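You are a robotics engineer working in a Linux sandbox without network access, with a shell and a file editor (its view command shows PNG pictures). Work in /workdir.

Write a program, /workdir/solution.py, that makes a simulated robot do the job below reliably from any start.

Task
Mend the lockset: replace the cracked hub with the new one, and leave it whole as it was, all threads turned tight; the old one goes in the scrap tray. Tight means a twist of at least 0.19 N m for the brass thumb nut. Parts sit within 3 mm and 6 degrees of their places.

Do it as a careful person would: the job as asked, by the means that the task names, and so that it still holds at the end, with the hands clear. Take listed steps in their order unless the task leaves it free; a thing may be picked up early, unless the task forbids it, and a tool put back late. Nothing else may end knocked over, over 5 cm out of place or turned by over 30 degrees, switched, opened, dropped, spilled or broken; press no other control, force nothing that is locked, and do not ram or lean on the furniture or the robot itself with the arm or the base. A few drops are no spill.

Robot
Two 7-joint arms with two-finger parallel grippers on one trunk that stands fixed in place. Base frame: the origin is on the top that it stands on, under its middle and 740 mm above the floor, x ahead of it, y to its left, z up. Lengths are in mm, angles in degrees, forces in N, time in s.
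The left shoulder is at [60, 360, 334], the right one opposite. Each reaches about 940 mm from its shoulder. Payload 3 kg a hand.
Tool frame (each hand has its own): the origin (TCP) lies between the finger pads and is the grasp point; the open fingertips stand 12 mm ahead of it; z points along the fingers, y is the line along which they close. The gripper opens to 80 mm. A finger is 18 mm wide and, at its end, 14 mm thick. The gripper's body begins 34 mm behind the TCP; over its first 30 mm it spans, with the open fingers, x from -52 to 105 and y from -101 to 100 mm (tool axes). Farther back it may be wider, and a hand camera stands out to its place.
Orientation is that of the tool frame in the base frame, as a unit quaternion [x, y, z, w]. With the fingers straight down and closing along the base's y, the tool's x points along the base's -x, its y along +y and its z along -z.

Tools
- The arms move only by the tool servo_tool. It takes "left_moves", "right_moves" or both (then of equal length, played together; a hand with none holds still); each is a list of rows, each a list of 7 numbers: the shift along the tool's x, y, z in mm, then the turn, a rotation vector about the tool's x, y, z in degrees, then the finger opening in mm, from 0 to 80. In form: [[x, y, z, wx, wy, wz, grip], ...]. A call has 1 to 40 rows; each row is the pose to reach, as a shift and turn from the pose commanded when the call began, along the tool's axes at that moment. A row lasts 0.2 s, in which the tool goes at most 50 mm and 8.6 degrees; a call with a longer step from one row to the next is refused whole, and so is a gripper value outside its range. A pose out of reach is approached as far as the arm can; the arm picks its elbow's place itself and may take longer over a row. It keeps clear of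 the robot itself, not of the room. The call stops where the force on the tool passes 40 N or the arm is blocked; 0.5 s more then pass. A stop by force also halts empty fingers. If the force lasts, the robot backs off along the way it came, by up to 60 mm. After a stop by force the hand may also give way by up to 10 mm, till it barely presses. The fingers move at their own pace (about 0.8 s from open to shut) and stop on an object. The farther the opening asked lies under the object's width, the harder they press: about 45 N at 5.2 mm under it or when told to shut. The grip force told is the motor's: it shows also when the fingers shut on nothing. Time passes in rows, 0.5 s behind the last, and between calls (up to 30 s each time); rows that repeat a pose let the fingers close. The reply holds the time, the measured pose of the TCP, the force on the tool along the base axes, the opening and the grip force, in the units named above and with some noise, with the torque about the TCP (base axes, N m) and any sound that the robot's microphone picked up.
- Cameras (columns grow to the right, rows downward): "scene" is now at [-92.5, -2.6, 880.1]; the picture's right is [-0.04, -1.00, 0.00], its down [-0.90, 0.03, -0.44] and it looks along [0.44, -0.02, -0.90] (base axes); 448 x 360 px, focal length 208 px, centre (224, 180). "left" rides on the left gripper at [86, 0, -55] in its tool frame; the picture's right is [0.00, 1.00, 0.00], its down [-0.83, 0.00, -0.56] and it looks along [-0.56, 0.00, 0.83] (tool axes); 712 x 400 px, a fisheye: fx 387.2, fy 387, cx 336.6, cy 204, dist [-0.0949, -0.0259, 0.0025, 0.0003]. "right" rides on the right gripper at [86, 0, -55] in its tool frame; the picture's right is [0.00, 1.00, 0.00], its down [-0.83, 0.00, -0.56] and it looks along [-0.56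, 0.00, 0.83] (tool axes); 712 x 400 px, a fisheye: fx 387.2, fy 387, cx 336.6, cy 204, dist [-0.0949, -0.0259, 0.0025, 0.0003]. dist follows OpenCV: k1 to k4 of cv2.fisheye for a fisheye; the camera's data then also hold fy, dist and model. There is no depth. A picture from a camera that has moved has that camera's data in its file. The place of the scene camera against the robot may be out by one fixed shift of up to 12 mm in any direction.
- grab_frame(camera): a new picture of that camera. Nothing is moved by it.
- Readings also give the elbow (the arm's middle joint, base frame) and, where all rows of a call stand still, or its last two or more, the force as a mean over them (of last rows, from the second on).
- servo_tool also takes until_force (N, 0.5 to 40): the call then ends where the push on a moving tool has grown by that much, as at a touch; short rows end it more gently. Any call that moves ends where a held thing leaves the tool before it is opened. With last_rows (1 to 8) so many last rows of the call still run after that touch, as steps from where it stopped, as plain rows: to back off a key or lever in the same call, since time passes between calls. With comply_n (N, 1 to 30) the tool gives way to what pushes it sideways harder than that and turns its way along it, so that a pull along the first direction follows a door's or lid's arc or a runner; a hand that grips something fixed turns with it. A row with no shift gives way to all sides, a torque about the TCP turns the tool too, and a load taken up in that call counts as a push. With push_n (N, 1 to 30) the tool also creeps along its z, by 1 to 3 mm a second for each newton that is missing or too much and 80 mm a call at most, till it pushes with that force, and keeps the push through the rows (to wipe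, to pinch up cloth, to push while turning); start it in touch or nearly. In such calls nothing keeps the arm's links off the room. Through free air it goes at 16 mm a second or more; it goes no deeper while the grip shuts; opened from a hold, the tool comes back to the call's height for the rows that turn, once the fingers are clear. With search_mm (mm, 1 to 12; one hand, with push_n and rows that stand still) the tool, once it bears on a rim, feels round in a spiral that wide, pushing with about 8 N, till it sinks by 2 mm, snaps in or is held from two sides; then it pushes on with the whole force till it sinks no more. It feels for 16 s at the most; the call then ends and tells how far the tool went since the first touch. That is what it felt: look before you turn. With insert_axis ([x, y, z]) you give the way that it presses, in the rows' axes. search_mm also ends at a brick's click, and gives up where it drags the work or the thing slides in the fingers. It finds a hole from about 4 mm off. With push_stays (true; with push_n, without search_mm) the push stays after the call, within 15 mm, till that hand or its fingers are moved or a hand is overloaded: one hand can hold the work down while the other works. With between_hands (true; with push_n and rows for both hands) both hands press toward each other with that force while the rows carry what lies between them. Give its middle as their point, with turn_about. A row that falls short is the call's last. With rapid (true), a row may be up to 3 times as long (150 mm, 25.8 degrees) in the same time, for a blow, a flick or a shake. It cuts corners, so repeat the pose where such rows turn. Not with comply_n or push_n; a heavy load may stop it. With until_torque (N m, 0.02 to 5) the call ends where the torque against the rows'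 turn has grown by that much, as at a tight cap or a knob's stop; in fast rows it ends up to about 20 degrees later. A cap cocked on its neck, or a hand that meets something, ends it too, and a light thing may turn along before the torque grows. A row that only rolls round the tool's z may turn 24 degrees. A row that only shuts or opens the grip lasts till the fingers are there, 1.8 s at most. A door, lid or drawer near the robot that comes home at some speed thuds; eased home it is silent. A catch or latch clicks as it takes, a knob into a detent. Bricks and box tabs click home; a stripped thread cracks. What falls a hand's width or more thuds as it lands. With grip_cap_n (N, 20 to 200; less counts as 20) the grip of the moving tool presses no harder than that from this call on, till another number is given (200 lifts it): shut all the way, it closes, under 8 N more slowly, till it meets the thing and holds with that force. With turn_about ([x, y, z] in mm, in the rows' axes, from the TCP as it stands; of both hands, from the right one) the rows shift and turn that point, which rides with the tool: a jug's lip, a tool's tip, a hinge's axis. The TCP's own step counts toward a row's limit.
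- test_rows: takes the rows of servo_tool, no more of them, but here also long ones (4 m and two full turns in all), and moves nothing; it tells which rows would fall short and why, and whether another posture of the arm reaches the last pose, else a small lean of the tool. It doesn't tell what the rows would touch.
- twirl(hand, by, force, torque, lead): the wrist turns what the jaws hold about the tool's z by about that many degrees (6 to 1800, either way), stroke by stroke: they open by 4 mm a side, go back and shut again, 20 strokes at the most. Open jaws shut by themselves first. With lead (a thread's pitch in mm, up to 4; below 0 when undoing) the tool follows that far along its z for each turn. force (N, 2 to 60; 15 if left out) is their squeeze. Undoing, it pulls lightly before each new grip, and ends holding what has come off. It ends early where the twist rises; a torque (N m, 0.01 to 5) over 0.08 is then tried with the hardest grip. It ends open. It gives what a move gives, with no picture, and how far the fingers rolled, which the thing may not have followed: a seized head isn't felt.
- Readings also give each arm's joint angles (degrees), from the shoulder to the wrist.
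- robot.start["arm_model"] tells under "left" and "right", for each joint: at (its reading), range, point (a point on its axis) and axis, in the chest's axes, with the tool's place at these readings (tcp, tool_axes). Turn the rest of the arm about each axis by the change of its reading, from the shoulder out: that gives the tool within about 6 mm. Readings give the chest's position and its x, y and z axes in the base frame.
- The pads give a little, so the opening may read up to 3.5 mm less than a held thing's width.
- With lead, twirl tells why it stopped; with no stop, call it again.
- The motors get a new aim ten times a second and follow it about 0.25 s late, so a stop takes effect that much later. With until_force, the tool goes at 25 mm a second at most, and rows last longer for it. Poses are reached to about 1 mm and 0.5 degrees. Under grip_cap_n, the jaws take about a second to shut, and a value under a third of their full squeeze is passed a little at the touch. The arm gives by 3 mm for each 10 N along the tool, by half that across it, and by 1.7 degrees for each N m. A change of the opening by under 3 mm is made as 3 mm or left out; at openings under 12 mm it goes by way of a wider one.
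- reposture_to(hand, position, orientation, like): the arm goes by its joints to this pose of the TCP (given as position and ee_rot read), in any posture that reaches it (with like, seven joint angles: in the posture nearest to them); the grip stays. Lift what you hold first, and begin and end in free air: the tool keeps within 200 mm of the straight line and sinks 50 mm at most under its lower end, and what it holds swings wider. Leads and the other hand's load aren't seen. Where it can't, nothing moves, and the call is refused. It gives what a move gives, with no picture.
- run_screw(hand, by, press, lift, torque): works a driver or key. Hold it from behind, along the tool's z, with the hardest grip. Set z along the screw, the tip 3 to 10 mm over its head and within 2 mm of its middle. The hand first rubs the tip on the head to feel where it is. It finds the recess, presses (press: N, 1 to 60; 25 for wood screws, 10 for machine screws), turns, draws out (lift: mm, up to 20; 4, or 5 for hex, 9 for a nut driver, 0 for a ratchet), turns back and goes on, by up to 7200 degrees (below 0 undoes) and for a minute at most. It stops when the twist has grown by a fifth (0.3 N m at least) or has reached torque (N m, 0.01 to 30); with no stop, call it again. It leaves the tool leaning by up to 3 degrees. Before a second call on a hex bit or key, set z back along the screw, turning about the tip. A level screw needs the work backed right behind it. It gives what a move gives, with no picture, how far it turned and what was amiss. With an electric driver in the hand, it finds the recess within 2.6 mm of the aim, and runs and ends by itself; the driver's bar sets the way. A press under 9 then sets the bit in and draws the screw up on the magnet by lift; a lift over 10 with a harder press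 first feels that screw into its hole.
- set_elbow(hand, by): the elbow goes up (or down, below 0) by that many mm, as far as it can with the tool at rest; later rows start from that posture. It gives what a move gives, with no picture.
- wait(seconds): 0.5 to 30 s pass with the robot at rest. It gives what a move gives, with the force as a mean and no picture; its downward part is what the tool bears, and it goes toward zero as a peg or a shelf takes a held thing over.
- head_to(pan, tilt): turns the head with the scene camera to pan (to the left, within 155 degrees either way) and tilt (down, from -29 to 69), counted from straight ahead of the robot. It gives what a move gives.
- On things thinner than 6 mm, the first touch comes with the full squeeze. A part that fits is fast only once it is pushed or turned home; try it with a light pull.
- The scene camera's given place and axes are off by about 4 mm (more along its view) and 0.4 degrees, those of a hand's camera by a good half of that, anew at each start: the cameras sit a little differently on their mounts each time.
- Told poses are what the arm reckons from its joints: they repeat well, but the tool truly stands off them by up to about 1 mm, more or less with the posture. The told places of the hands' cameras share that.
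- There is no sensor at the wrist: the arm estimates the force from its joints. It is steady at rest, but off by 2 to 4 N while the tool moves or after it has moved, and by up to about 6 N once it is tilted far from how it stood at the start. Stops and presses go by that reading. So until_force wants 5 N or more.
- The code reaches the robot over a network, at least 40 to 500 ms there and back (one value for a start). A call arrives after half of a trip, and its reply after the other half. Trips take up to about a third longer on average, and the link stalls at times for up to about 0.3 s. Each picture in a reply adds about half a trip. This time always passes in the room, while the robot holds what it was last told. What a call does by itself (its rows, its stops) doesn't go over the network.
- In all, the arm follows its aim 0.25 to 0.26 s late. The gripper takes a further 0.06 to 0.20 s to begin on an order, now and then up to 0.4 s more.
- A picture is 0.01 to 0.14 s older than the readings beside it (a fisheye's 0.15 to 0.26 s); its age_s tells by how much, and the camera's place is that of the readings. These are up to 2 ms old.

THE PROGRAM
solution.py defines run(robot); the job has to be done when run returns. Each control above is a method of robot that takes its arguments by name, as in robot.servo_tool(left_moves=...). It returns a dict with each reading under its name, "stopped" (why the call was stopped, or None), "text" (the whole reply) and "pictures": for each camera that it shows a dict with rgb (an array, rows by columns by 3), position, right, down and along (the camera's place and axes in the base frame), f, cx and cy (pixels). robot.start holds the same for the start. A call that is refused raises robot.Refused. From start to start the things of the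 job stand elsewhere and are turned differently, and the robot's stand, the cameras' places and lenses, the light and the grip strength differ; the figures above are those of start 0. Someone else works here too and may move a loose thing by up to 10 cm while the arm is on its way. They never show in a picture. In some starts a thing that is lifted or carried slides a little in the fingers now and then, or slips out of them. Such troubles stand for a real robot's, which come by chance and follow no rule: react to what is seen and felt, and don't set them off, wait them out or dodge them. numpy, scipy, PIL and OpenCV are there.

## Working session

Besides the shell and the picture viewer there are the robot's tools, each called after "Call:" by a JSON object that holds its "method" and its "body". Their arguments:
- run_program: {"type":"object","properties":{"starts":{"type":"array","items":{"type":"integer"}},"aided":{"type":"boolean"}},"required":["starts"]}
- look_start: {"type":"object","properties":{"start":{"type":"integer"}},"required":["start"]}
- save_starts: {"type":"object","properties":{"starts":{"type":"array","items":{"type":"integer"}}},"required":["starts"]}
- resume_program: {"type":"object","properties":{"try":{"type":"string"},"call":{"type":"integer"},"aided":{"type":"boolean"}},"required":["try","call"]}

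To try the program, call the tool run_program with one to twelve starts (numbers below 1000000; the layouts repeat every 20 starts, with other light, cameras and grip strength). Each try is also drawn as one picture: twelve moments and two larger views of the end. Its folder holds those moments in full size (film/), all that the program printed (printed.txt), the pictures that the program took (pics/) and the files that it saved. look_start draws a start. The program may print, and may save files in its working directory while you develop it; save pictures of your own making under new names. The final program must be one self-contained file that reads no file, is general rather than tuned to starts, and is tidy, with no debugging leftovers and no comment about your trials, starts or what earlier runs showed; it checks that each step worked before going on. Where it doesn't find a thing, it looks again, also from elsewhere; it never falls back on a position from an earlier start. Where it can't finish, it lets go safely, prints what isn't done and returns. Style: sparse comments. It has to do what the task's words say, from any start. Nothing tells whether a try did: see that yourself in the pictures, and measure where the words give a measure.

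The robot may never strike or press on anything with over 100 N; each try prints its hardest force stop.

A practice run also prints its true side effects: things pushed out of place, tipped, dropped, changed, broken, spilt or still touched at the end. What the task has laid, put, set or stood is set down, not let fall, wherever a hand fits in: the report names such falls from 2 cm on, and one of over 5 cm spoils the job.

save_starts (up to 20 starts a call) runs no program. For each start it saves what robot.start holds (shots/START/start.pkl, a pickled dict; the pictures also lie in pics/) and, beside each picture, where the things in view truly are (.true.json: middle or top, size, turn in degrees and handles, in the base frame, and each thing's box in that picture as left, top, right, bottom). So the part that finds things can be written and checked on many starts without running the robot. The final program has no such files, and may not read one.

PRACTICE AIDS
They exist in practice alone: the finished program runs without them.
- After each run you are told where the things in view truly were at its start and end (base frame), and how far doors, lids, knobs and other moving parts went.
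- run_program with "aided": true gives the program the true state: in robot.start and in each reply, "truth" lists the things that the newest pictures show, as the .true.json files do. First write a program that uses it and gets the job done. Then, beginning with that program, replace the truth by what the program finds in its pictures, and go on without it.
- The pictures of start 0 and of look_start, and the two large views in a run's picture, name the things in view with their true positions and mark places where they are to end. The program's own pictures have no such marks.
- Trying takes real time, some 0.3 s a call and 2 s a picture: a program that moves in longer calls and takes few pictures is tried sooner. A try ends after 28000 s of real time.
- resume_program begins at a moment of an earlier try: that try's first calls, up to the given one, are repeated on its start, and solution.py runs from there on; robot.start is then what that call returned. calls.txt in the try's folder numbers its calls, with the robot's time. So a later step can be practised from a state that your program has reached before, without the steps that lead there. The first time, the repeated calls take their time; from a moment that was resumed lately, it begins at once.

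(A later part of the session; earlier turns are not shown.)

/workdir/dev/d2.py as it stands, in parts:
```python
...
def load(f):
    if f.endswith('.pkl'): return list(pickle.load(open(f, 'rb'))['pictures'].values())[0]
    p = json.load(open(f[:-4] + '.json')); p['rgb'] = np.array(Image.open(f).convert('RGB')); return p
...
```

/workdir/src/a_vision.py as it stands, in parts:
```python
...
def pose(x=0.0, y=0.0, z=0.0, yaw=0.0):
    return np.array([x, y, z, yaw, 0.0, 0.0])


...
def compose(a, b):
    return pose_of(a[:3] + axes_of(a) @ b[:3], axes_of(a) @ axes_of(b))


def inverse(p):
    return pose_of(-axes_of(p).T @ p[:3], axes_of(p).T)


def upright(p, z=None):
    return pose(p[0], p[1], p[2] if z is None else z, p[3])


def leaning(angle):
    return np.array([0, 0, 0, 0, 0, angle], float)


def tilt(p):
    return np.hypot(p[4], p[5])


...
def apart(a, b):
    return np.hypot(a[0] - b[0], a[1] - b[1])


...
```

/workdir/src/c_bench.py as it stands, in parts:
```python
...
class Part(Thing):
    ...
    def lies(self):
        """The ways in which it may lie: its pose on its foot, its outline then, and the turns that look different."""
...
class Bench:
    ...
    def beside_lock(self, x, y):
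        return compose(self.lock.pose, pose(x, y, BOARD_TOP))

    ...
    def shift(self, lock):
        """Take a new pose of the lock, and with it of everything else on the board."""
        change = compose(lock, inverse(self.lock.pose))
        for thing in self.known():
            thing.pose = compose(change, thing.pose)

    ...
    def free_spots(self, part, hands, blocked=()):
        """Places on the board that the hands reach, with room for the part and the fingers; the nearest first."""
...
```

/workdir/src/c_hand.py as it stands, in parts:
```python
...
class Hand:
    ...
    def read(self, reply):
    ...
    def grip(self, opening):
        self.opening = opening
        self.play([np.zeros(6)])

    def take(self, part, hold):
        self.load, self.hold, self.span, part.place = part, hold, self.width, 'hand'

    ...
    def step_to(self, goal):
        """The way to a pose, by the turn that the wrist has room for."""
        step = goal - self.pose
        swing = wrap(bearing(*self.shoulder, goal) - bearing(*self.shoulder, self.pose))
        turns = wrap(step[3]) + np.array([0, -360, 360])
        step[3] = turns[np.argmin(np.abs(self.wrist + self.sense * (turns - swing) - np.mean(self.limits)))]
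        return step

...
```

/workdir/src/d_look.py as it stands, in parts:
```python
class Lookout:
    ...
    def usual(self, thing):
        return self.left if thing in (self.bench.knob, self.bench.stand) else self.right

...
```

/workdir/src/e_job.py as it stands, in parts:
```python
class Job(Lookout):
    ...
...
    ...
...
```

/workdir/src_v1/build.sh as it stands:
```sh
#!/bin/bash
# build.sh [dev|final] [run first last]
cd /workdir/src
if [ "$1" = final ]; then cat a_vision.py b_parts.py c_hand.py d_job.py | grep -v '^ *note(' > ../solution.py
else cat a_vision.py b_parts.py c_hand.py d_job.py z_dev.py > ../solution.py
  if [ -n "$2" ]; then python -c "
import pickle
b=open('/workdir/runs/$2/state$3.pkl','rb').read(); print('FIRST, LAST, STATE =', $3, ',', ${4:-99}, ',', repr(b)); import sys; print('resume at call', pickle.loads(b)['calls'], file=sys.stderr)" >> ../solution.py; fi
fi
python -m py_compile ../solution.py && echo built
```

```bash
        left = 360 * (nut.seat[2] + THREAD - 0.6 - nut.pose[2]) / PITCH
        while left > 0:
            stroke = hand.room(1)
            hand.roll(stroke, 0, PITCH)
            hand.roll(-hand.room(-1), nut.gap)
            left -= stroke
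        hand.twirl(by=-900, lead=-PITCH)
        hand.opening = 0
        if abs(hand.width - nut.width) > 2.5:
            nut.place = 'astray'
            raise Failed('the nut has not come off its stud')

    def ways_to_grip(self, hand, part):
        """Grips on a part that lies anyhow; first those that need the least lean to stand it up again."""
        around, own = self.bench.relief(part), Relief(self.bench.lock.pose, [part])
        ways, pivot = [], pose(z=6)
        for grip, width, gap in part.grips:
            for lean in range(-165, 166, 15):
                goal = compose(compose(part.pose, grip - pivot), compose(leaning(lean), pivot))
                lift = max(part.foot(part.pose)[2] + 1.5 - carried(hand.shape(gap), goal)[:, 2].min(), 0)
                goal[2] += lift
                room = min(around.clearance(carried(hand.shape(gap), goal)), own.clearance(carried(PALM, goal)))
                if tilt(goal) < 50 and lift < 6 and room > -3:
                    cost = abs(lean) - 12 * (lean > 0) + abs(wrap(goal[3] - self.facing(hand, part))) / 20
                    ways.append((cost + 20 * (room < 0) + 20 * (width != part.width), goal, width, gap))
        return [way[1:] for way in sorted(ways, key=lambda way: way[0])]

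    def fetch(self, hand, part):
        for goal, width, gap in self.ways_to_grip(hand, part):
            if all(np.abs(wrap(goal - other)).max() > 5 for other in self.tried) and hand.can_go(goal):
                note('fetch', goal, width)
                self.tried.append(goal)
                hand.take(part, self.close_on(hand, part, goal, width, gap))
                self.tried.clear()
                self.draw_out(hand)
                return True
        return False

    # Setting down

    def placing(self, hand, target):
        """The upright hand's pose that brings its load to the target."""
        yaw, best = compose(target, inverse(hand.hold))[3], self.facing(hand, hand.load)
        turn = best + wrap(yaw - best, hand.load.symmetry) - yaw
        return upright(compose(target + pose(yaw=turn), inverse(hand.hold)))

    def lower_onto(self, hand, goal):
        """Lower the load until it touches, and tell whether that was at the goal's height."""
        hand.travel(goal)
        touched = hand.glide(goal[2] - 7, 9, creep=12)
        note('touch', hand.pose - goal)
        return touched and hand.pose[2] < goal[2] + 9

    def ways_down(self, hand, blocked):
        """Hand poses that set the load down, with its place then. Where the hand can't lean far enough to stand it
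        upright, it is left to rock upright, or laid on its side to be gripped afresh."""
        bench, part = self.bench, hand.load
        spots = bench.free_spots(part, (hand, self.usual(part)), blocked)
        if part.spot is not None and not blocked:
            spots.insert(0, part.spot)
        options = [(lean, spot, 'board') for lean in (0, 8, 16, 24, 90, 98, 106) for spot in spots]
        if part is bench.knob:
            options = [(lean, spot, 'board') for lean in (67, 80, 95, 50) for spot in spots]
            if not blocked:
                options.insert(0, (0, bench.stand.pose[:3] + [0, 0, 4], 'stand'))
        up = axes_of(hand.hold)[:, 2]
        askew, relief = np.degrees(np.arctan2(up[0], up[2])), bench.relief()
        for lean, spot, place in options:
            for turn in (0, 30, -30, 60, -60, 90, -90, 120, 150, 180):
                goal = compose(pose(yaw=self.facing(hand, part) + turn), leaning(np.copysign(lean, askew) - askew))
                goal += pose(*spot - part.foot(compose(goal, hand.hold)))
                points = [hand.shape(part.gap)] + [carried(part.solid.cloud, hand.hold)] * (place == 'board')
                fits = tilt(goal) < 60 and hand.reaches(spot) and relief.clearance(carried(np.vstack(points), goal)) > -3
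                if fits and (tilt(goal) < 10 or hand.can_go(goal)):
                    yield goal, place if lean == 0 else 'astray'

    def put_aside(self, hand):
        part, blocked = hand.load, []
        for _ in range(5):
            goal, place = next(self.ways_down(hand, blocked), (None, None))
            note('down', goal, place)
            if goal is None:
                break
            if place == 'stand' and tilt(goal) < 20:
                hand.travel(goal, rest=2)
                if not self.check_hold(hand):
                    continue
            down = self.lower_onto(hand, goal)
            if place == 'stand' and not down:
                hand.push(search_mm=7)
                down = hand.pose[2] < goal[2] + 9
            if down:
                hand.release(place)
                if place != 'astray':
                    part.pose = upright(part.pose, BOARD_TOP + 4 * (place == 'stand'))
                return
            blocked.append(part.foot(compose(goal, hand.hold)))
        raise Failed(f'there is no place to put the {part.name} down')

    def press_in(self, hand, goal, feels):
        """Lower the load into its seat, feeling for the way in where it catches."""
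        hand.settle(goal + pose(z=hand.load.depth))
        hand.glide(goal[2] - 6, 11)
        for options in feels:
            note('insert', hand.load.name, hand.pose - goal)
            if hand.pose[2] > goal[2] + 1.5:
                hand.push(**options)
        return hand.pose[2] < goal[2] + 1.5

    def insert(self, hand, seat):
        goal = self.placing(hand, seat)
        if self.press_in(hand, goal, ({}, {'search_mm': 2.5}, {'search_mm': 4})):
            return True
        # A knob that has fallen may stand with its square spindle at any turn.
        turns = sorted(range(-42, 43, 7), key=abs)[1:] if hand.load is self.bench.knob else ()
        return any(self.press_in(hand, goal + pose(yaw=turn), ({},)) for turn in turns)

    # The steps

    def survey(self):
        bench = self.bench
        self.find_tray()
        if bench.new_hub.pose is None:
            bench.new_hub.pose, bench.new_hub.place = bench.beside_lock(0, -170), 'astray'
            self.recover()
        for part in (bench.cover, bench.lever, bench.rose, *bench.nuts):
            part.spot = next(iter(bench.free_spots(part, (self.right,))), None)

    def strip(self, part):
        bench, hand = self.bench, self.use(self.usual(part))
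        if part.place == 'lock':
            if part is bench.knob:
                guess = bench.beside_lock(100, 300) if bench.stand.pose is None else bench.stand.pose
                bench.stand.pose = self.find(hand, bench.stand, guess)
            self.pick(hand, part)
            self.put_aside(hand)

    def scrap(self):
        bench, hub = self.bench, self.bench.old_hub
        self.find_tray()
        if hub.place != 'tray':
            hand = self.use(self.right)
            self.pick(hand, hub)
            if not self.lower_onto(hand, self.placing(hand, pose(*bench.tray.pose[:3], bench.lock.pose[3]))):
                raise Failed('the cracked hub does not reach the floor of the tray')
            hand.release('tray')
            self.locate(hand, hub)
            self.find_tray()
        if not bench.in_tray(hub):
            hub.place = 'astray'
            raise Failed('the cracked hub is not in the tray')

    def fit(self, part):
        self.strip(part)
        hand = self.use(self.usual(part))
        seat = self.seat_for(hand, part)
        self.pick(hand, part)
        # The hub goes in turned a little, so that its arm clears the latch.
        askew = pose(yaw=-5 if part is self.bench.new_hub else 0)
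        hand.travel(self.placing(hand, upright(seat + askew, 75)), rest=2)
        if not self.check_hold(hand):
            raise Failed(f'the {part.name} has slid in the fingers')
        if not self.insert(hand, seat + askew):
            self.draw_out(hand)
            raise Failed(f'the {part.name} does not go in')
        if askew[3]:
            hand.roll(-askew[3], 0)
        hand.release('lock')
        part.pose = seat
        self.confirm(hand, part)

    def tighten(self, nut):
        if nut.place != 'lock':
            self.fit(nut)
        hand = self.use(self.right)
        self.grasp(hand, nut)
        left = 360 * ((nut.pose[2] - nut.seat[2]) / PITCH - 1)
        while left > 30:
            stroke = min(hand.room(-1), left)
            if hand.roll(-stroke, 0, PITCH, until_torque=0.35):
                break
            hand.roll(min(hand.room(1), left - stroke + 150), nut.gap)
            left -= stroke
        tight = any('torque asked' in hand.twirl(by=900, torque=0.28, lead=PITCH) for _ in range(3))
        hand.grip(nut.gap)
        self.gauge(hand, nut)
        if not tight or nut.pose[2] > nut.seat[2] + 1.5:
            raise Failed('the nut is not down tight')

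    # When something has gone wrong

    def retrieve(self, part):
        """Find a part that has gone astray, and see to it that it stands where it can be picked up."""
        self.seek(part)
        bench, hand, usual = self.bench, self.active, self.usual(part)
        p, seat, level = part.pose, bench.seat(part), tilt(part.pose) < 6
        fingers = carried(usual.shape(part.gap), self.over(usual, part, upright(p, BOARD_TOP)))
        if level and apart(p, seat) < 4 and p[2] < seat[2] + part.depth:
            part.pose, part.place = upright(p, max(p[2], seat[2])), 'lock'
        elif level and part is bench.knob and apart(p, bench.stand.pose) < 8:
            part.pose, part.place = upright(p, BOARD_TOP + 4), 'stand'
        elif level and abs(p[2] - BOARD_TOP) < 3 and usual.reaches(p) and bench.relief(part).clearance(fingers) > 0:
            part.pose, part.place = upright(p, BOARD_TOP), 'board'
        elif self.fetch(hand, part):
            self.put_aside(hand)
        elif part is bench.old_hub and bench.in_tray(part):
            part.place = 'tray'
        else:
            raise Failed(f'the {part.name} lies where the fingers do not get at it')

    def let_go(self, hand):
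        if hand.load:
            self.put_aside(hand)
        elif hand.opening == 0:
            hand.grip(min(hand.width + 10, 80))

    def recover(self):
        """Get the hands empty and every part to a known place."""
        for hand in (self.left, self.right):
            self.let_go(hand)
        for part in self.bench.parts:
            for _ in range(5):
                if part.place == 'astray':
                    self.retrieve(part)
            if part.place == 'astray':
                raise Failed(f'the {part.name} does not stay upright')

    def carry_out(self, step, *parts):
        for tries_left in range(7, -1, -1):
            try:
                self.recover()
                return step(*parts)
            except (Failed, self.robot.Refused) as trouble:
                if not tries_left or isinstance(trouble, Lost):
                    raise
                print(f'Trying again: {trouble}.')

    def withdraw(self):
        for hand in (self.left, self.right):
            for action in (self.let_go, Hand.unload, Hand.park):
                try:
                    action(hand)
                except (Failed, self.robot.Refused) as trouble:
                    print(f'While withdrawing: {trouble}.')


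def run(robot):
    job = Job(robot)
    steps = job.steps()
    try:
        while steps:
            job.carry_out(*steps[0][1:])
            steps.pop(0)
        print('The lock is mended.')
    except (Failed, robot.Refused) as trouble:
        print(f'Stopped: {trouble}. Not done: {", ".join(step[0] for step in steps)}.')
    finally:
        job.withdraw()
E
python - <<'E'
def sub(f, a, b):
    s = open(f).read(); assert s.count(a) == 1, (f, a, s.count(a)); open(f, 'w').write(s.replace(a, b))
sub('b_parts.py', 'def find_tray(view', 'def tray_in(view')
sub('b_parts.py', 'BOARD_TOP = 12.0\n', 'BOARD_TOP = 12.0\nPITCH, THREAD = 0.8, 5.0\n')
sub('c_hand.py', 'PITCH = 0.8\n', '')
sub('c_hand.py', '''    def park(self):''', '''    def unload(self):
        if self.load:
            self.glide(0, 9)
            self.release('astray')

    def park(self):''')
E
cat > build.sh <<'E'
#!/bin/bash
# build.sh final | dev [run first last] ; DROPS=1 adds the drop harness
cd /workdir/src
ALL="a_vision.py b_parts.py c_bench.py c_hand.py d_look.py e_job.py"
if [ "$1" = final ]; then cat $ALL | grep -v '^ *note(' > ../solution.py
else cat $ALL z_dev.py $EXTRA > ../solution.py
  if [ -n "$2" ]; then python -c "
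import pickle
b=open('/workdir/runs/$2/state$3.pkl','rb').read(); print('FIRST, LAST, STATE =', $3, ',', ${4:-99}, ',', repr(b)); import sys; print('resume at call', pickle.loads(b)['calls'], file=sys.stderr)" >> ../solution.py; fi
fi
python -m py_compile ../solution.py && echo built
E
cat > z_dev.py <<'E'


import pickle, time
np.set_printoptions(precision=2, suppress=True, linewidth=200)
def note(*a):
    print('  *', *[round(float(x), 2) if isinstance(x, (float, np.floating)) else x for x in a])
NAMES = ('hub', 'nut', 'lever', 'cover', 'rose', 'knob', 'scrap')
class Logged:
    def __init__(s, robot, calls=0):
        s.robot, s.start, s.Refused, s.calls = robot, robot.start, robot.Refused, calls
    def __getattr__(s, name):
        def call(**kw):
            r = getattr(s.robot, name)(**kw); s.calls += 1
            if name == 'grab_frame':
                print(f'[{s.calls}] PIC', kw['camera'], '; '.join(f"{t['name'].split()[-1]} {[int(v) for v in t['centre']]} {t['yaw']:.0f} {t.get('tilt')}" for t in r.get('truth', []) if 'centre' in t and any(n in t['name'] for n in NAMES)))
                return r
            if name == 'test_rows':
                print(f'[{s.calls}] TEST', r['text'][:140].replace('\n', ' '))
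                return r
            side = kw.get('hand') or ('left' if 'left_moves' in kw else 'right')
            rows = kw.get(side + '_moves')
            p = pose_of(r[side + '_position'], Rotation.from_quat(r[side + '_ee_rot']).as_matrix() * FLIP)
            extra = {k: v for k, v in kw.items() if not k.endswith('moves') and k not in ('hand', 'insert_axis')}
            sounds = {k: v for k, v in r.items() if 'sound' in k and v} or [l for l in r['text'].split('\n') if 'sound' in l or 'heard' in l]
            print(f"[{s.calls}] {r['time_s']:.0f}s {side[0]} {name[:5]}", len(rows) if rows else '', extra or '', p.round(1), 'j7', round(r[side + '_joint angles'][6]), 'F', r[side + '_force'], 'w', r[side + '_gripper_width'], r[side + '_grip_force'], (r['stopped'] or '')[:150].replace('the commanded pose', '|').split('|')[0], sounds or '')
            return r
        return call
def everything(job):
    b = job.bench
    return (b.lock, b.stand, b.tray, *b.parts, job.left, job.right)
def state(job):
    keep = lambda o: {k: v for k, v in vars(o).items() if k in ('pose', 'place', 'spot', 'mount', 'opening', 'calibrated')}
    return dict(things=[keep(o) for o in everything(job)], active=job.active and job.active.side, calls=job.robot.calls)
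def restore(job, s):
    for o, d in zip(everything(job), s['things']):
        if isinstance(o, Hand): d = {k: v for k, v in d.items() if k != 'pose'}
        vars(o).update(d)
    job.robot.calls, job.active = s['calls'], s['active'] and getattr(job, s['active'])
_carry = Job.carry_out
def _logged(job, step, *parts):
    job.k = getattr(job, 'k', -1) + 1
    if job.k < FIRST or job.k > LAST: return
    print('=== STEP', job.k, step.__name__, [p.name for p in parts], 'after call', job.robot.calls)
    pickle.dump(state(job), open(f'state{job.k}.pkl', 'wb'))
    _carry(job, step, *parts)
Job.carry_out = _logged
_inspect = Lookout.inspect
def _kept(job, part, guess):
    pickle.dump(dict(state(job), part=job.bench.parts.index(part), guess=guess), open(f'inspect{job.robot.calls}.pkl', 'wb'))
    t = time.process_time(); ok = _inspect(job, part, guess); note('inspect took', time.process_time() - t, ok)
    return ok
Lookout.inspect = _kept
_init = Job.__init__
def _restored(job, robot):
    _init(job, robot)
    if STATE: restore(job, pickle.loads(STATE))
Job.__init__ = _restored
_run = run
def run(robot):
    _run(Logged(robot))
FIRST, LAST, STATE = 0, 99, None
E
./build.sh dev; python -m pyflakes ../solution.py 2>&1 | head
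```

```text
built
python3.13: No module named pyflakes
```

```bash
cd /workdir; cat > dev/off.py <<'E'
import sys, pickle, json, glob, time, re
from PIL import Image
src=''.join(open(f'/workdir/src/{f}.py').read() for f in 'a_vision b_parts c_bench c_hand d_look e_job'.split())
exec(open('/workdir/dev/d2.py').read())
exec(compile(src,'sol','exec'))
def note(*a): print('  *', *[round(float(x), 2) if isinstance(x, (float, np.floating)) else x for x in a])
class Fake:
    class Refused(Exception): pass
    start = pickle.load(open('/workdir/shots/0/start.pkl','rb'))
def everything(job):
    b = job.bench
    return (b.lock, b.stand, b.tray, *b.parts, job.left, job.right)
def restored(f):
    job=Job(Fake()); s=pickle.load(open(f,'rb'))
    for o, d in zip(everything(job), s['things']): vars(o).update(d)
    job.active = s['active'] and getattr(job, s['active'])
    return job, s
E
cat > dev/o1.py <<'E'
exec(open('/workdir/dev/off.py').read())
job=Job(Fake()); b=job.bench; b.shift(pose(325,170)); b.stand.pose=b.beside_lock(100,300); b.tray.pose=pose(405,-145,16,90)
b.new_hub.pose=pose(225,23,12,30)
Hand.can_go=lambda s,g: True
for part in (b.cover,b.lever,b.rose,*b.nuts):
    t=time.time(); part.spot=next(iter(b.free_spots(part,(job.right,))),None); print(part.name, part.spot, round(time.time()-t,2))
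for part in b.parts:
    hand=job.usual(part)
    for rest,outline,turns in part.lies():
        old=part.pose,part.place
        part.pose=compose(pose(300,-20 if hand is job.right else 330,12,40),rest); part.place='astray'
        if part is b.knob: part.pose[0]-=40
        t=time.time(); ways=job.ways_to_grip(hand,part); t1=time.time()-t
        if not ways: print(part.name,rest[3:],'NO GRIP'); part.pose,part.place=old; continue
        goal=ways[0][0]; hand.width=ways[0][1]; hand.take(part,compose(inverse(goal),part.pose))
        t=time.time(); g,place=next(job.ways_down(hand,[]),(None,None))
        print(part.name,rest[3:],len(ways),goal,round(t1,1),'->',g,place,None if g is None else round(tilt(compose(g,hand.hold))),round(time.time()-t,1))
        hand.load=None; part.pose,part.place=old
E
python dev/o1.py
```

```text
cover [201. 170.  12.] 0.11
lever [421. 170.  12.] 0.26
rose [325.  42.  12.] 0.19
nut [325. 290.  12.] 0.2
nut [429.  98.  12.] 0.26
cover [0. 0. 0.] 6 [ 289.07   -6.98   29.   -140.     -0.      0.  ] 0.1 -> [201. 153.  29.  -0.   0.   0.] board 0 0.1
cover [ 0.  0. 14.] 9 [ 290.6    -5.69   40.59 -140.     -9.     10.72] 0.0 -> [201. 153.  29.  -0.   0.   0.] board 0 0.1
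cover [  0.   0. -14.] 10 [ 287.54   -8.26   40.59 -140.      9.    -10.72] 0.1 -> [201. 153.  29.  -0.  -0.  -0.] board 0 0.1
cover [ 0. 10.  0.] 8 [ 290.16   -8.27   44.72 -140.      7.66    6.43] 0.1 -> [201. 153.  29.  -0.   0.   0.] board 0 0.1
cover [  0. -10.   0.] 6 [ 288.32   -6.08   38.81 -140.     -7.66   -6.43] 0.0 -> [201. 153.  29.  -0.   0.   0.] board 0 0.1
lever [0. 0. 0.] 12 [291.95 -10.4   27.   130.    -0.     0.  ] 0.1 -> [427.26 180.85  27.    60.     0.     0.  ] board 0 0.2
lever [ 0.  0. 90.] 6 [ 300.98  -19.14   27.42 -140.     -9.64   11.49] 0.1 -> [181.78 330.03  25.17 180.    -0.   -51.  ] astray 24 0.3
rose [0. 0. 0.] 40 [300. -20.  26. 100.  -0.   0.] 0.3 -> [325.  42.  26.  90.   0.   0.] board 0 0.2
rose [ 0. 90.  0.] 13 [303.72 -24.44  39.05 -50.    34.47  28.93] 0.2 -> [237.6  298.    27.89   0.     0.   -37.  ] astray 8 0.3
rose [  0. 179.   0.] 20 [300.22 -21.47  27.71 100.07  14.     1.97] 0.3 -> [324.96  33.77  38.84 -90.    59.    -0.  ] astray 106 0.4
nut [0. 0. 0.] 40 [300.  -20.   26.5 100.   -0.    0. ] 0.3 -> [325.  290.   26.5  90.    0.    0. ] board 0 0.3
nut [ 0. 90.  0.] 8 [303.69 -24.4   28.35 -50.    34.47  28.93] 0.3 -> [249.49 290.    26.26   0.     0.   -37.  ] astray 8 0.4
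nut [  0. 179.   0.] 29 [300.48 -22.9   28.63 100.13  28.77   4.61] 0.3 -> [180.15 322.05  29.21 180.    -0.   -52.  ] astray 98 0.5
nut [0. 0. 0.] 40 [300.  -20.   26.5 100.   -0.    0. ] 0.3 -> [429.   98.   26.5 120.    0.    0. ] board 0 0.3
nut [ 0. 90.  0.] 8 [303.69 -24.4   28.35 -50.    34.47  28.93] 0.3 -> [249.49 290.    26.26   0.     0.   -37.  ] astray 8 0.4
nut [  0. 179.   0.] 29 [300.48 -22.9   28.63 100.13  28.77   4.61] 0.3 -> [180.15 322.05  29.21 180.    -0.   -52.  ] astray 98 0.5
cracked hub [0. 0. 0.] 64 [300. -20.  48. 100.  -0.   0.] 0.3 -> [241. 314.  48.  90.   0.   0.] board 0 0.2
cracked hub [ 0. 90.  0.] 9 [309.8  -31.68  28.35 -50.    34.47  28.93] 0.3 -> [233.97 314.    46.24   0.     0.   -45.  ] board 0 0.2
cracked hub [  0. 179.   0.] 32 [300.59 -23.03  28.62 100.13  28.77   4.61] 0.3 -> [241.03 310.68  28.41  90.   -44.     0.  ] astray 106 0.3
new hub [0. 0. 0.] 65 [300. -20.  48. 100.  -0.   0.] 0.3 -> [241. 314.  48.  90.   0.   0.] board 0 0.2
new hub [ 0. 90.  0.] 10 [309.8  -31.68  28.35 -50.    34.47  28.93] 0.3 -> [233.97 314.    46.24   0.     0.   -45.  ] board 0 0.2
new hub [  0. 179.   0.] 43 [300.59 -23.03  28.62 100.13  28.77   4.61] 0.3 -> [241.03 310.68  28.41  90.   -44.     0.  ] astray 106 0.3
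knob [0. 0. 0.] 82 [260.  330.   80.5  10.   -0.    0. ] 0.3 -> [425.  470.   84.5   0.    0.    0. ] stand 0 0.1
knob [ 0. 67.  0.] 18 [276.17 314.03  50.1  112.64   5.33  32.43] 0.3 -> [433.19 472.28  84.68   0.     0.    45.  ] stand 0 0.1
```

```bash
cd /workdir/src; cat > x_drop.py <<'E'

RNG = None
DROPPED = {}
_travel = Hand.travel
def _dropping(hand, goal, rest=0):
    global RNG
    if RNG is None: RNG = np.random.default_rng(int(np.asarray(hand.robot.start['pictures']['scene']['rgb']).sum()) + SALT)
    part = hand.load
    if part is not None and tilt(hand.hold) < 10 and apart(goal, hand.pose) > 30:
        key = (id(part), 'fit' if apart(goal, hand.bench.lock.pose) < 80 else 'strip')
        if key not in DROPPED:
            DROPPED[key] = RNG.random() < CHANCE.get((part.name, key[1]), 0)
            if DROPPED[key]:
                there = hand.pose + hand.step_to(goal) * RNG.uniform(0, 1)
                lean = RNG.uniform(-1, 1) * LEAN.get(part.name, 0)
                there = compose(upright(there, 0), leaning(lean))
                _travel(hand, there)
                print('!!! DROPPING', part.name, hand.pose, lean)
                hand.load = None
                hand.grip(min(hand.width + 14, 80))
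                hand.load = part
                hand.grip(0)
    _travel(hand, goal, rest)
Hand.travel = _dropping
E
cat > x_cfg.py <<'E'
SALT = 1
CHANCE = {('knob', 'strip'): 1, ('rose', 'strip'): 0.6, ('nut', 'strip'): 1}
LEAN = {'nut': 65, 'rose': 40}
LAST = 4
E
EXTRA="x_drop.py x_cfg.py" ./build.sh dev; python - <<'E'
import pickle
s=pickle.load(open('/workdir/shots/0/start.pkl','rb')); print(s['pictures'].keys())
E
```

```text
built
dict_keys(['scene', 'right', 'left'])
```

Call:
{"method": "run_program", "body": {"starts": [10,11,12,13], "aided": true}}

```text
start 10: the program ran to its end; ended at 251 s after 92 calls; force stops 0; side effects: none; picture: runs/015_start10/film.png
truly, at the start (base frame, mm): new hub middle [360.0, -150.0, 31.0], turned -31.0 degrees; lock cover middle [325.0, 70.0, 49.0], turned -90.0 degrees; knob rose middle [325.0, 38.0, 49.0], turned -90.0 degrees; porcelain door knob middle [325.0, 38.0, 64.0], turned -90.0 degrees; brass thumb nut middle [289.0, 131.0, 50.0], turned -90.0 degrees; brass thumb nut middle [361.0, 9.0, 50.0], turned -90.0 degrees; scrap tray top [405.0, -245.0, 16.0], turned -90.0 degrees; lock leaflet middle [613.0, -13.0, 133.0], turned -91.0 degrees; scrap tray middle [405.0, -245.0, 23.0], turned -90.0 degrees; lock case middle [325.0, 78.0, 34.0], turned -90.0 degrees; lock work board middle [325.0, 70.0, 24.0], turned -90.0 degrees; wax tin middle [890.0, 310.0, 175.0], turned 90.0 degrees; drop cloth middle [428.0, -490.0, 25.0], its own corners [[508.0, -587.0, 7.0], [461.0, -493.0, 1.0], [510.0, -412.0, 40.0], [346.0, -486.0, 3.0]], 16% lying open
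truly, at the end (base frame, mm): new hub middle [360.0, -150.0, 31.0], turned -32.0 degrees; lock cover middle [325.0, 70.0, 49.0], turned -90.0 degrees; knob rose middle [325.0, 38.0, 49.0], turned -90.0 degrees; porcelain door knob middle [391.0, 245.0, 53.0], turned 68.0 degrees; brass thumb nut middle [289.0, 131.0, 50.0], turned -90.0 degrees; brass thumb nut middle [361.0, 9.0, 50.0], turned -90.0 degrees; cracked hub middle [325.0, 38.0, 35.0], turned -90.0 degrees; scrap tray top [405.0, -245.0, 16.0], turned -90.0 degrees; drop cloth middle [428.0, -490.0, 25.0], its own corners [[508.0, -587.0, 7.0], [461.0, -493.0, 1.0], [510.0, -412.0, 40.0], [346.0, -486.0, 3.0]], 16% lying open; filler spreader middle [831.0, -457.0, 169.0], turned 95.0 degrees; small spray bottle middle [840.0, 650.0, 272.0], turned 90.0 degrees; scrap tray middle [405.0, -245.0, 23.0], turned -90.0 degrees; wax pad middle [880.0, 470.0, 175.0]
25, 70, 49] -90 0; rose [325, 38, 49] -90 0; knob [391, 245, 53] 68 180; nut [289, 131, 50] -90 0; nut [361, 9, 50] -90 0; hub [325, 38, 35] -90 0; tray [405, -245, 23] -90 0
[83] 222s l servo 8  [ 299.5 -244.9  238.9   70.     0.2    0.3] j7 113 F [-0.1, 1.7, 0.0] w 79.6 0.2  
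[84] PIC left hub [360, -150, 31] -32 0; cover [325, 70, 49] -90 0; rose [325, 38, 49] -90 0; knob [391, 245, 53] 68 180; nut [289, 131, 50] -90 0; nut [361, 9, 50] -90 0; hub [325, 38, 35] -90 0; tray [405, -245, 23] -90 0
  * sighting knob [482.92 -54.88  12.     0.    -0.     0.  ] 0.42
[85] 228s l servo 11  [484.3 -56.2 135.8  -0.3  -0.   -0.5] j7 18 F [0.6, 0.1, -0.4] w 79.6 0.2  
[86] PIC left hub [360, -150, 31] -32 0; cover [325, 70, 49] -90 0; rose [325, 38, 49] -90 0; knob [391, 245, 53] 68 180; nut [289, 131, 50] -90 0; nut [361, 9, 50] -90 0; hub [325, 38, 35] -90 0; tray [405, -245, 23] -90 0
[87] 231s l servo 9  [482.4 -54.5 135.1 -54.9  -0.2   0.1] j7 -31 F [0.5, 1.1, -2.0] w 79.6 0.1  
[88] PIC left hub [360, -150, 31] -32 0; cover [325, 70, 49] -90 0; rose [325, 38, 49] -90 0; knob [391, 245, 53] 68 180; nut [289, 131, 50] -90 0; nut [361, 9, 50] -90 0; hub [325, 38, 35] -90 0; tray [405, -245, 23] -90 0
[89] 235s l servo 16  [482.9 -55.2 134.9  55.2   0.2   0.2] j7 69 F [1.0, 0.4, -0.4] w 79.6 0.1  
[90] PIC left hub [360, -150, 31] -32 0; cover [325, 70, 49] -90 0; rose [325, 38, 49] -90 0; knob [391, 245, 53] 68 180; nut [289, 131, 50] -90 0; nut [361, 9, 50] -90 0; hub [325, 38, 35] -90 0; tray [405, -245, 23] -90 0
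  *   lie [475.94 -34.27  46.92   0.29   0.23  -1.37] 0.11 34.81
  *   lie [489.2  -29.86  32.12   0.34  -1.83   0.12] 0.12 19.98
  *   lie [512.89 -33.69  42.39  -0.4    0.38  -2.1 ] 0.12 31.02
  *   lie [492.42 -77.76 -18.85  90.17   0.73  58.21] 0.27 -55.9
  *   lie [490.04 -86.13 -15.69  89.08   0.49  60.33] 0.25 -49.99
  *   lie [486.1  -76.2   -8.4   91.29   0.94  64.9 ] 0.22 -40.15
  * inspect took 10.8 False
Stopped: the knob is not to be seen. Not done: take the knob off, find the new hub and the tray, take the rose off, take the nut off, take the nut off, take the cover off, take the lever off, scrap the cracked hub, fit the new hub, fit the lever, fit the cover, put a nut on, tighten it, put a nut on, tighten it, fit the rose, fit the knob.
[91] 249s l servo 14  [480.5 505.1 336.1   0.   -0.1  -0. ] j7 -30 F [0.3, 1.6, -0.8] w 79.6 0.2  
[92] 251s r servo 1  [ 479.9 -505.   334.3   30.1   -0.1   -0.1] j7 -43 F [0.3, 0.5, 0.2] w 79.9 0.1

start 11: the program ran to its end; ended at 902 s after 362 calls; force stops 0; side effects: rl case was pushed out of place; picture: runs/015_start11/film.png
truly, at the start (base frame, mm): new hub middle [357.0, -116.0, 31.0], turned 57.0 degrees; lock cover middle [375.0, 170.0, 49.0], turned -90.0 degrees; knob rose middle [375.0, 138.0, 49.0], turned -90.0 degrees; porcelain door knob middle [375.0, 138.0, 64.0], turned -90.0 degrees; brass thumb nut middle [339.0, 231.0, 50.0], turned -90.0 degrees; brass thumb nut middle [411.0, 109.0, 50.0], turned -90.0 degrees; scrap tray top [455.0, -145.0, 16.0], turned -90.0 degrees; scrap tray middle [455.0, -145.0, 23.0], turned -90.0 degrees; lock leaflet middle [655.0, 170.0, 133.0], turned -90.0 degrees; filler spreader middle [881.0, -357.0, 169.0], turned 95.0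 degrees; drop cloth middle [478.0, -390.0, 25.0], its own corners [[558.0, -487.0, 7.0], [511.0, -393.0, 1.0], [560.0, -312.0, 40.0], [396.0, -386.0, 3.0]], 16% lying open; paint brush middle [1002.0, -32.0, 167.0], turned 170.0 degrees; wax tin middle [940.0, 410.0, 175.0], turned 90.0 degrees; lock case middle [375.0, 178.0, 34.0], turned -90.0 degrees
truly, at the end (base frame, mm): new hub middle [455.0, -162.0, 31.0], turned 61.0 degrees; lock cover middle [354.0, 80.0, 54.0], turned -37.0 degrees; knob rose middle [497.0, 8.0, 18.0], turned -85.0 degrees; porcelain door knob middle [530.0, 432.0, 57.0], turned 2.0 degrees; brass thumb nut middle [284.0, 89.0, 50.0], turned -55.0 degrees; brass thumb nut middle [581.0, 104.0, 19.0], turned 6.0 degrees; cracked hub middle [381.0, 62.0, 42.0], turned -37.0 degrees; scrap tray top [555.0, -184.0, 16.0], turned -86.0 degrees; drop cloth middle [478.0, -390.0, 25.0], its own corners [[558.0, -487.0, 7.0], [511.0, -393.0, 1.0], [560.0, -312.0, 40.0], [396.0, -386.0, 3.0]], 16% lying open
32.82  -0.15   0.    -0.01  16.03] 0.31 -14.21
  *   lie [484.22 418.45   2.2    0.     6.2   17.19] 0.29 -12.15
  *   lie [ 499.89  435.8    20.95 -113.25  -35.84  -84.69] 0.39 -3.53
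  *   lie [503.53 434.64  12.69 -83.65  10.01 -84.46] 0.43 -10.93
  *   lie [504.95 419.36  14.44 -92.17  -3.09 -86.95] 0.38 -9.34
  *   lie [ 490.76  443.59   15.04 -153.     29.26 -156.89] 0.4 -99.48
  *   lie [ 490.76  443.59   15.07 -150.61   31.31 -156.39] 0.38 -99.47
  *   lie [ 492.64  416.42   15.49 -171.79    9.24 -158.96] 0.33 -13.89
  * inspect took 5.91 False
[355] 885s l servo 9  [484.1 437.1 135.3   0.2  -0.1   0.1] j7 24 F [-1.1, -1.2, 0.0] w 79.7 0.0  
[356] PIC left hub [455, -162, 31] 61 0; cover [354, 80, 54] -37 4; rose [497, 8, 18] -85 0; knob [530, 432, 57] 2 0; nut [581, 104, 19] 6 0; hub [381, 62, 42] -37 4
[357] 888s l servo 9  [484.7 437.6 134.7 -55.1  -0.1  -0.2] j7 -24 F [-1.7, -1.0, -0.4] w 79.7 0.0  
[358] PIC left hub [455, -162, 31] 61 0; cover [354, 80, 54] -37 4; rose [497, 8, 18] -85 0; knob [530, 432, 57] 2 0; nut [284, 89, 50] -55 4; nut [581, 104, 19] 6 0; hub [381, 62, 42] -37 4
[359] 893s l servo 16  [484.4 437.7 134.6  55.2   0.1   0.1] j7 68 F [-0.8, -0.8, -1.6] w 79.7 0.1  
[360] PIC left hub [455, -162, 31] 61 0; cover [354, 80, 54] -37 4; rose [497, 8, 18] -85 0; knob [530, 432, 57] 2 0; nut [581, 104, 19] 6 0; hub [381, 62, 42] -37 4
  *   lie [525.64 432.4   35.37   0.    -2.98  12.72] 0.36 21.68
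  *   lie [485.96 433.16  -1.52   0.     1.    11.48] 0.3 -15.02
  *   lie [486.02 416.54  -1.12   0.     3.7   15.49] 0.29 -15.17
  *   lie [497.92 443.72  15.65 -86.46  10.56 -97.53] 0.42 -10.26
  *   lie [498.85 442.59  12.14 -87.09   2.16 -98.31] 0.4 -13.8
  *   lie [ 505.31  437.91    9.21 -110.33  -29.61  -83.33] 0.39 -14.7
  *   lie [ 490.75  443.54   14.79 -143.79   43.65 -155.24] 0.39 -99.55
  *   lie [ 487.05  442.84   21.66 -140.87   48.2  -153.85] 0.33 -92.69
  *   lie [ 490.47  443.41   15.16 -151.75   40.92 -156.37] 0.39 -99.12
  * inspect took 5.65 False
Stopped: the nut is not to be seen. Not done: take the nut off, take the nut off, take the cover off, take the lever off, scrap the cracked hub, fit the new hub, fit the lever, fit the cover, put a nut on, tighten it, put a nut on, tighten it, fit the rose, fit the knob.
[361] 901s l servo 7  [479.5 504.4 335.5  -0.5  -0.1   0. ] j7 13 F [-0.4, -1.2, -0.4] w 79.7 0.1  
[362] 902s r servo 1  [ 480.6 -503.5  335.7   30.4   -0.3    0.2] j7 -72 F [0.3, 1.7, -1.6] w 80.0 0.1

start 12: the program ran to its end; ended at 312 s after 159 calls; force stops 0; side effects: none; picture: runs/015_start12/film.png
truly, at the start (base frame, mm): new hub middle [297.0, -13.0, 31.0], turned 9.0 degrees; lock cover middle [375.0, 120.0, 49.0], turned -90.0 degrees; knob rose middle [375.0, 88.0, 49.0], turned -90.0 degrees; porcelain door knob middle [375.0, 88.0, 64.0], turned -90.0 degrees; brass thumb nut middle [339.0, 181.0, 50.0], turned -90.0 degrees; brass thumb nut middle [411.0, 59.0, 50.0], turned -90.0 degrees; scrap tray top [455.0, -195.0, 16.0], turned -90.0 degrees; scrap tray middle [455.0, -195.0, 23.0], turned -90.0 degrees; lock leaflet middle [655.0, 120.0, 133.0], turned -90.0 degrees; drop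 cloth middle [478.0, -440.0, 25.0], its own corners [[558.0, -537.0, 7.0], [511.0, -443.0, 1.0], [560.0, -362.0, 40.0], [396.0, -436.0, 3.0]], 16% lying open; lock case middle [375.0, 128.0, 34.0], turned -90.0 degrees; filler spreader middle [881.0, -407.0, 169.0], turned 95.0 degrees; lock work board middle [375.0, 120.0, 24.0], turned -90.0 degrees; paint brush middle [1002.0, -82.0, 167.0], turned 170.0 degrees
truly, at the end (base frame, mm): new hub middle [297.0, -13.0, 31.0], turned 9.0 degrees; lock cover middle [375.0, 120.0, 49.0], turned -90.0 degrees; knob rose middle [376.0, 180.0, 49.0], turned -90.0 degrees; porcelain door knob middle [474.0, 418.0, 57.0], turned 0.0 degrees; brass thumb nut middle [339.0, 181.0, 50.0], turned -90.0 degrees; brass thumb nut middle [411.0, 59.0, 50.0], turned -90.0 degrees; cracked hub middle [375.0, 88.0, 35.0], turned -90.0 degrees; scrap tray top [455.0, -195.0, 16.0], turned -90.0 degrees; drop cloth middle [478.0, -440.0, 25.0], its own corners [[558.0, -537.0, 7.0], [511.0, -443.0, 1.0], [560.0, -362.0, 40.0], [396.0, -436.0, 3.0]], 16% lying open; filler spreader middle [881.0, -407.0, 169.0], turned 95.0 degrees; scrap tray middle [455.0, -195.0, 23.0], turned -90.0 degrees
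truly, parts that move: small spray bottle trigger turns from 0 (shut) to 20 (open) degrees: -0 at the start, -0 to -0 on the way, -0 at the end
 
[151] PIC right hub [297, -13, 31] 9 0; cover [375, 120, 49] -90 0; rose [376, 180, 49] -90 0; knob [474, 418, 57] 0 0; nut [339, 181, 50] -90 0; nut [411, 59, 50] -90 0; hub [375, 88, 35] -90 0; tray [455, -195, 23] -90 0
  * sighting rose [375.98 178.03  56.11  -1.64 178.93  -5.12] 0.81
[152] 295s r servo 6  [376.2 177.3 109.3  90.2   0.1  -0.1] j7 -11 F [0.8, -0.4, -0.2] w 79.8 0.0  
[153] PIC right hub [297, -13, 31] 9 0; cover [375, 120, 49] -90 0; rose [376, 180, 49] -90 0; knob [474, 418, 57] 0 0; nut [339, 181, 50] -90 0; nut [411, 59, 50] -90 0; hub [375, 88, 35] -90 0; tray [455, -195, 23] -90 0
[154] 297s r servo 9  [376.  178.6 109.3  34.9  -0.1   0.2] j7 38 F [-1.2, -0.9, 0.1] w 79.8 0.2  
[155] PIC right hub [297, -13, 31] 9 0; cover [375, 120, 49] -90 0; rose [376, 180, 49] -90 0; knob [474, 418, 57] 0 0; nut [339, 181, 50] -90 0; nut [411, 59, 50] -90 0; hub [375, 88, 35] -90 0; tray [455, -195, 23] -90 0
[156] 301s r servo 16  [376.3 177.5 110.3 144.8  -0.2  -0.2] j7 -61 F [-1.3, -0.6, -1.3] w 79.8 0.1  
[157] PIC right hub [297, -13, 31] 9 0; cover [375, 120, 49] -90 0; rose [376, 180, 49] -90 0; knob [474, 418, 57] 0 0; nut [339, 181, 50] -90 0; nut [411, 59, 50] -90 0; hub [375, 88, 35] -90 0; tray [455, -195, 23] -90 0
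  *   lie [375.94 180.32  43.05  -1.27  -0.74  -0.49] 0.69 -0.31
  *   lie [375.94 180.32  43.05  -0.41  -0.73  -0.5 ] 0.68 -0.3
  *   lie [375.93 180.32  43.04  -0.2   -0.71  -0.51] 0.69 -0.31
  *   lie [372.31 208.17  27.63   4.12  97.67  12.78] 0.38 -32.47
  *   lie [ 373.38  190.39   33.65 -158.97  -82.89  -28.69] 0.33 -32.23
  *   lie [369.99 200.3   32.8   18.69  86.22  31.09] 0.34 -33.33
  *   lie [ 376.08  180.06   52.72   39.77 -168.04  -60.59] 0.66 -3.47
  *   lie [ 376.07  180.07   52.7    38.1  -168.88  -58.2 ] 0.65 -3.48
  *   lie [375.92 180.26  42.33  73.76 132.39 118.74] 0.3 -14.01
  * inspect rose [375.94 180.32  43.05  -1.27  -0.74  -0.49] [375.88 180.4   49.5 ]
  * inspect took 5.52 True
Stopped: the rose lies where the fingers do not get at it. Not done: take the rose off, take the nut off, take the nut off, take the cover off, take the lever off, scrap the cracked hub, fit the new hub, fit the lever, fit the cover, put a nut on, tighten it, put a nut on, tighten it, fit the rose, fit the knob.
[158] 308s l servo 1  [480.3 503.9 335.3  -0.2   0.    0.3] j7 -19 F [-2.2, 0.0, -0.2] w 75.9 0.1  
[159] 312s r servo 17  [ 482.1 -504.8  332.9   30.1    0.6    0.1] j7 -57 F [-0.8, -0.9, -1.8] w 79.8 0.0

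start 13: the program ran to its end; ended at 338 s after 196 calls; force stops 0; side effects: none; picture: runs/015_start13/film.png
truly, at the start (base frame, mm): new hub middle [217.0, 26.0, 31.0], turned 102.0 degrees; lock cover middle [325.0, 170.0, 49.0], turned -90.0 degrees; knob rose middle [325.0, 138.0, 49.0], turned -90.0 degrees; porcelain door knob middle [325.0, 138.0, 64.0], turned -90.0 degrees; brass thumb nut middle [289.0, 231.0, 50.0], turned -90.0 degrees; brass thumb nut middle [361.0, 109.0, 50.0], turned -90.0 degrees; scrap tray top [405.0, -145.0, 16.0], turned -90.0 degrees; paint brush middle [952.0, -32.0, 167.0], turned 170.0 degrees; lock leaflet middle [605.0, 170.0, 133.0], turned -90.0 degrees; filler spreader middle [831.0, -357.0, 169.0], turned 95.0 degrees; paint pot middle [990.0, 200.0, 190.0], turned 90.0 degrees; lock case middle [325.0, 179.0, 34.0], turned -90.0 degrees; scrap tray middle [405.0, -145.0, 23.0], turned -90.0 degrees; wax tin middle [890.0, 410.0, 175.0], turned 90.0 degrees; lock work board middle [325.0, 170.0, 24.0], turned -90.0 degrees
truly, at the end (base frame, mm): new hub middle [217.0, 26.0, 31.0], turned 102.0 degrees; lock cover middle [325.0, 170.0, 49.0], turned -90.0 degrees; knob rose middle [420.0, 118.0, 18.0], turned -103.0 degrees; porcelain door knob middle [372.0, 290.0, 53.0], turned -90.0 degrees; brass thumb nut middle [289.0, 231.0, 50.0], turned -90.0 degrees; brass thumb nut middle [404.0, 67.0, 19.0], turned 72.0 degrees; cracked hub middle [325.0, 138.0, 35.0], turned -90.0 degrees; scrap tray top [405.0, -145.0, 16.0], turned -90.0 degrees; drop cloth middle [429.0, -389.0, 25.0], its own corners [[508.0, -486.0, 7.0], [461.0, -392.0, 1.0], [510.0, -312.0, 40.0], [346.0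, -386.0, 3.0]], 16% lying open; filler spreader middle [831.0, -357.0, 169.0], turned 95.0 degrees; lock leaflet middle [605.0, 170.0, 133.0], turned -90.0 degrees; wax pad middle [880.0, 570.0, 175.0]; wax tin middle [890.0, 410.0, 175.0], turned 90.0 degrees
r servo 1  [403.7  66.4  47.6  90.2  16.6  -0.5] j7 -100 F [-0.8, -1.4, 2.1] w 32.8 0.1  
[183] 323s r servo 1  [403.8  65.5  44.2  90.2  16.5  -0.4] j7 -100 F [-0.9, -1.2, 1.4] w 32.8 0.0  
[184] 324s r servo 4 {'until_force': 10} [403.1  65.5  27.3  90.2  16.5  -0.4] j7 -103 F [-0.6, -1.0, 0.7] w 32.8 0.1  
[185] 325s r servo 1  [403.1  65.4  27.1  90.2  16.5  -0.4] j7 -103 F [-0.7, -1.2, 0.7] w 23.6 37.7  
[186] 326s r servo 3 {'until_force': 20} [403.   65.1  36.9  90.2  16.5  -0.4] j7 -102 F [-0.7, -0.9, -2.6] w 23.6 37.6  
[187] TEST right hand would fall short: row 4, 7, 8, 9 (row 4: the arm would meet the robot's body; short by 19.0 mm and 7.0 degrees; no clear posture 
  * down None None
Trying again: there is no place to put the nut down.
[188] TEST right hand would fall short: row 4, 7, 8, 9 (row 4: the arm would meet the robot's body; short by 19.0 mm and 7.0 degrees; no clear posture 
  * down None None
Trying again: there is no place to put the nut down.
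[189] TEST right hand would fall short: row 4, 7, 8, 9 (row 4: the arm would meet the robot's body; short by 19.0 mm and 7.0 degrees; no clear posture 
  * down None None
Trying again: there is no place to put the nut down.
[190] TEST right hand would fall short: row 4, 7, 8, 9 (row 4: the arm would meet the robot's body; short by 19.0 mm and 7.0 degrees; no clear posture 
  * down None None
Stopped: there is no place to put the nut down. Not done: take the nut off, take the nut off, take the cover off, take the lever off, scrap the cracked hub, fit the new hub, fit the lever, fit the cover, put a nut on, tighten it, put a nut on, tighten it, fit the rose, fit the knob.
[191] 329s l servo 1  [479.5 502.6 334.    0.2   0.2   0. ] j7 -18 F [-0.6, 2.4, -1.4] w 79.6 0.0  
[192] TEST right hand would fall short: row 4, 7, 8, 9 (row 4: the arm would meet the robot's body; short by 19.0 mm and 7.0 degrees; no clear posture 
  * down None None
While withdrawing: there is no place to put the nut down.
[193] 331s r servo 8 {'until_force': 9} [403.3  66.   26.8  90.2  16.5  -0.4] j7 -103 F [0.1, 0.0, 0.9] w 23.6 37.4 stopped in row 4 (right hand): the force on the tool changed by as much as was asked;  
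[194] 332s r servo 1  [403.4  64.9  26.8  90.2  16.5  -0.4] j7 -103 F [0.8, -0.1, 0.2] w 33.6 0.0  
[195] 334s r servo 4  [403.3  65.2 115.5  90.2  16.5  -0.4] j7 -91 F [0.1, -0.8, 0.7] w 33.6 0.0  
[196] 338s r servo 14  [ 477.2 -502.4  336.2   29.9   -0.3    0.2] j7 -65 F [0.4, -0.4, 0.0] w 33.6 0.1
```

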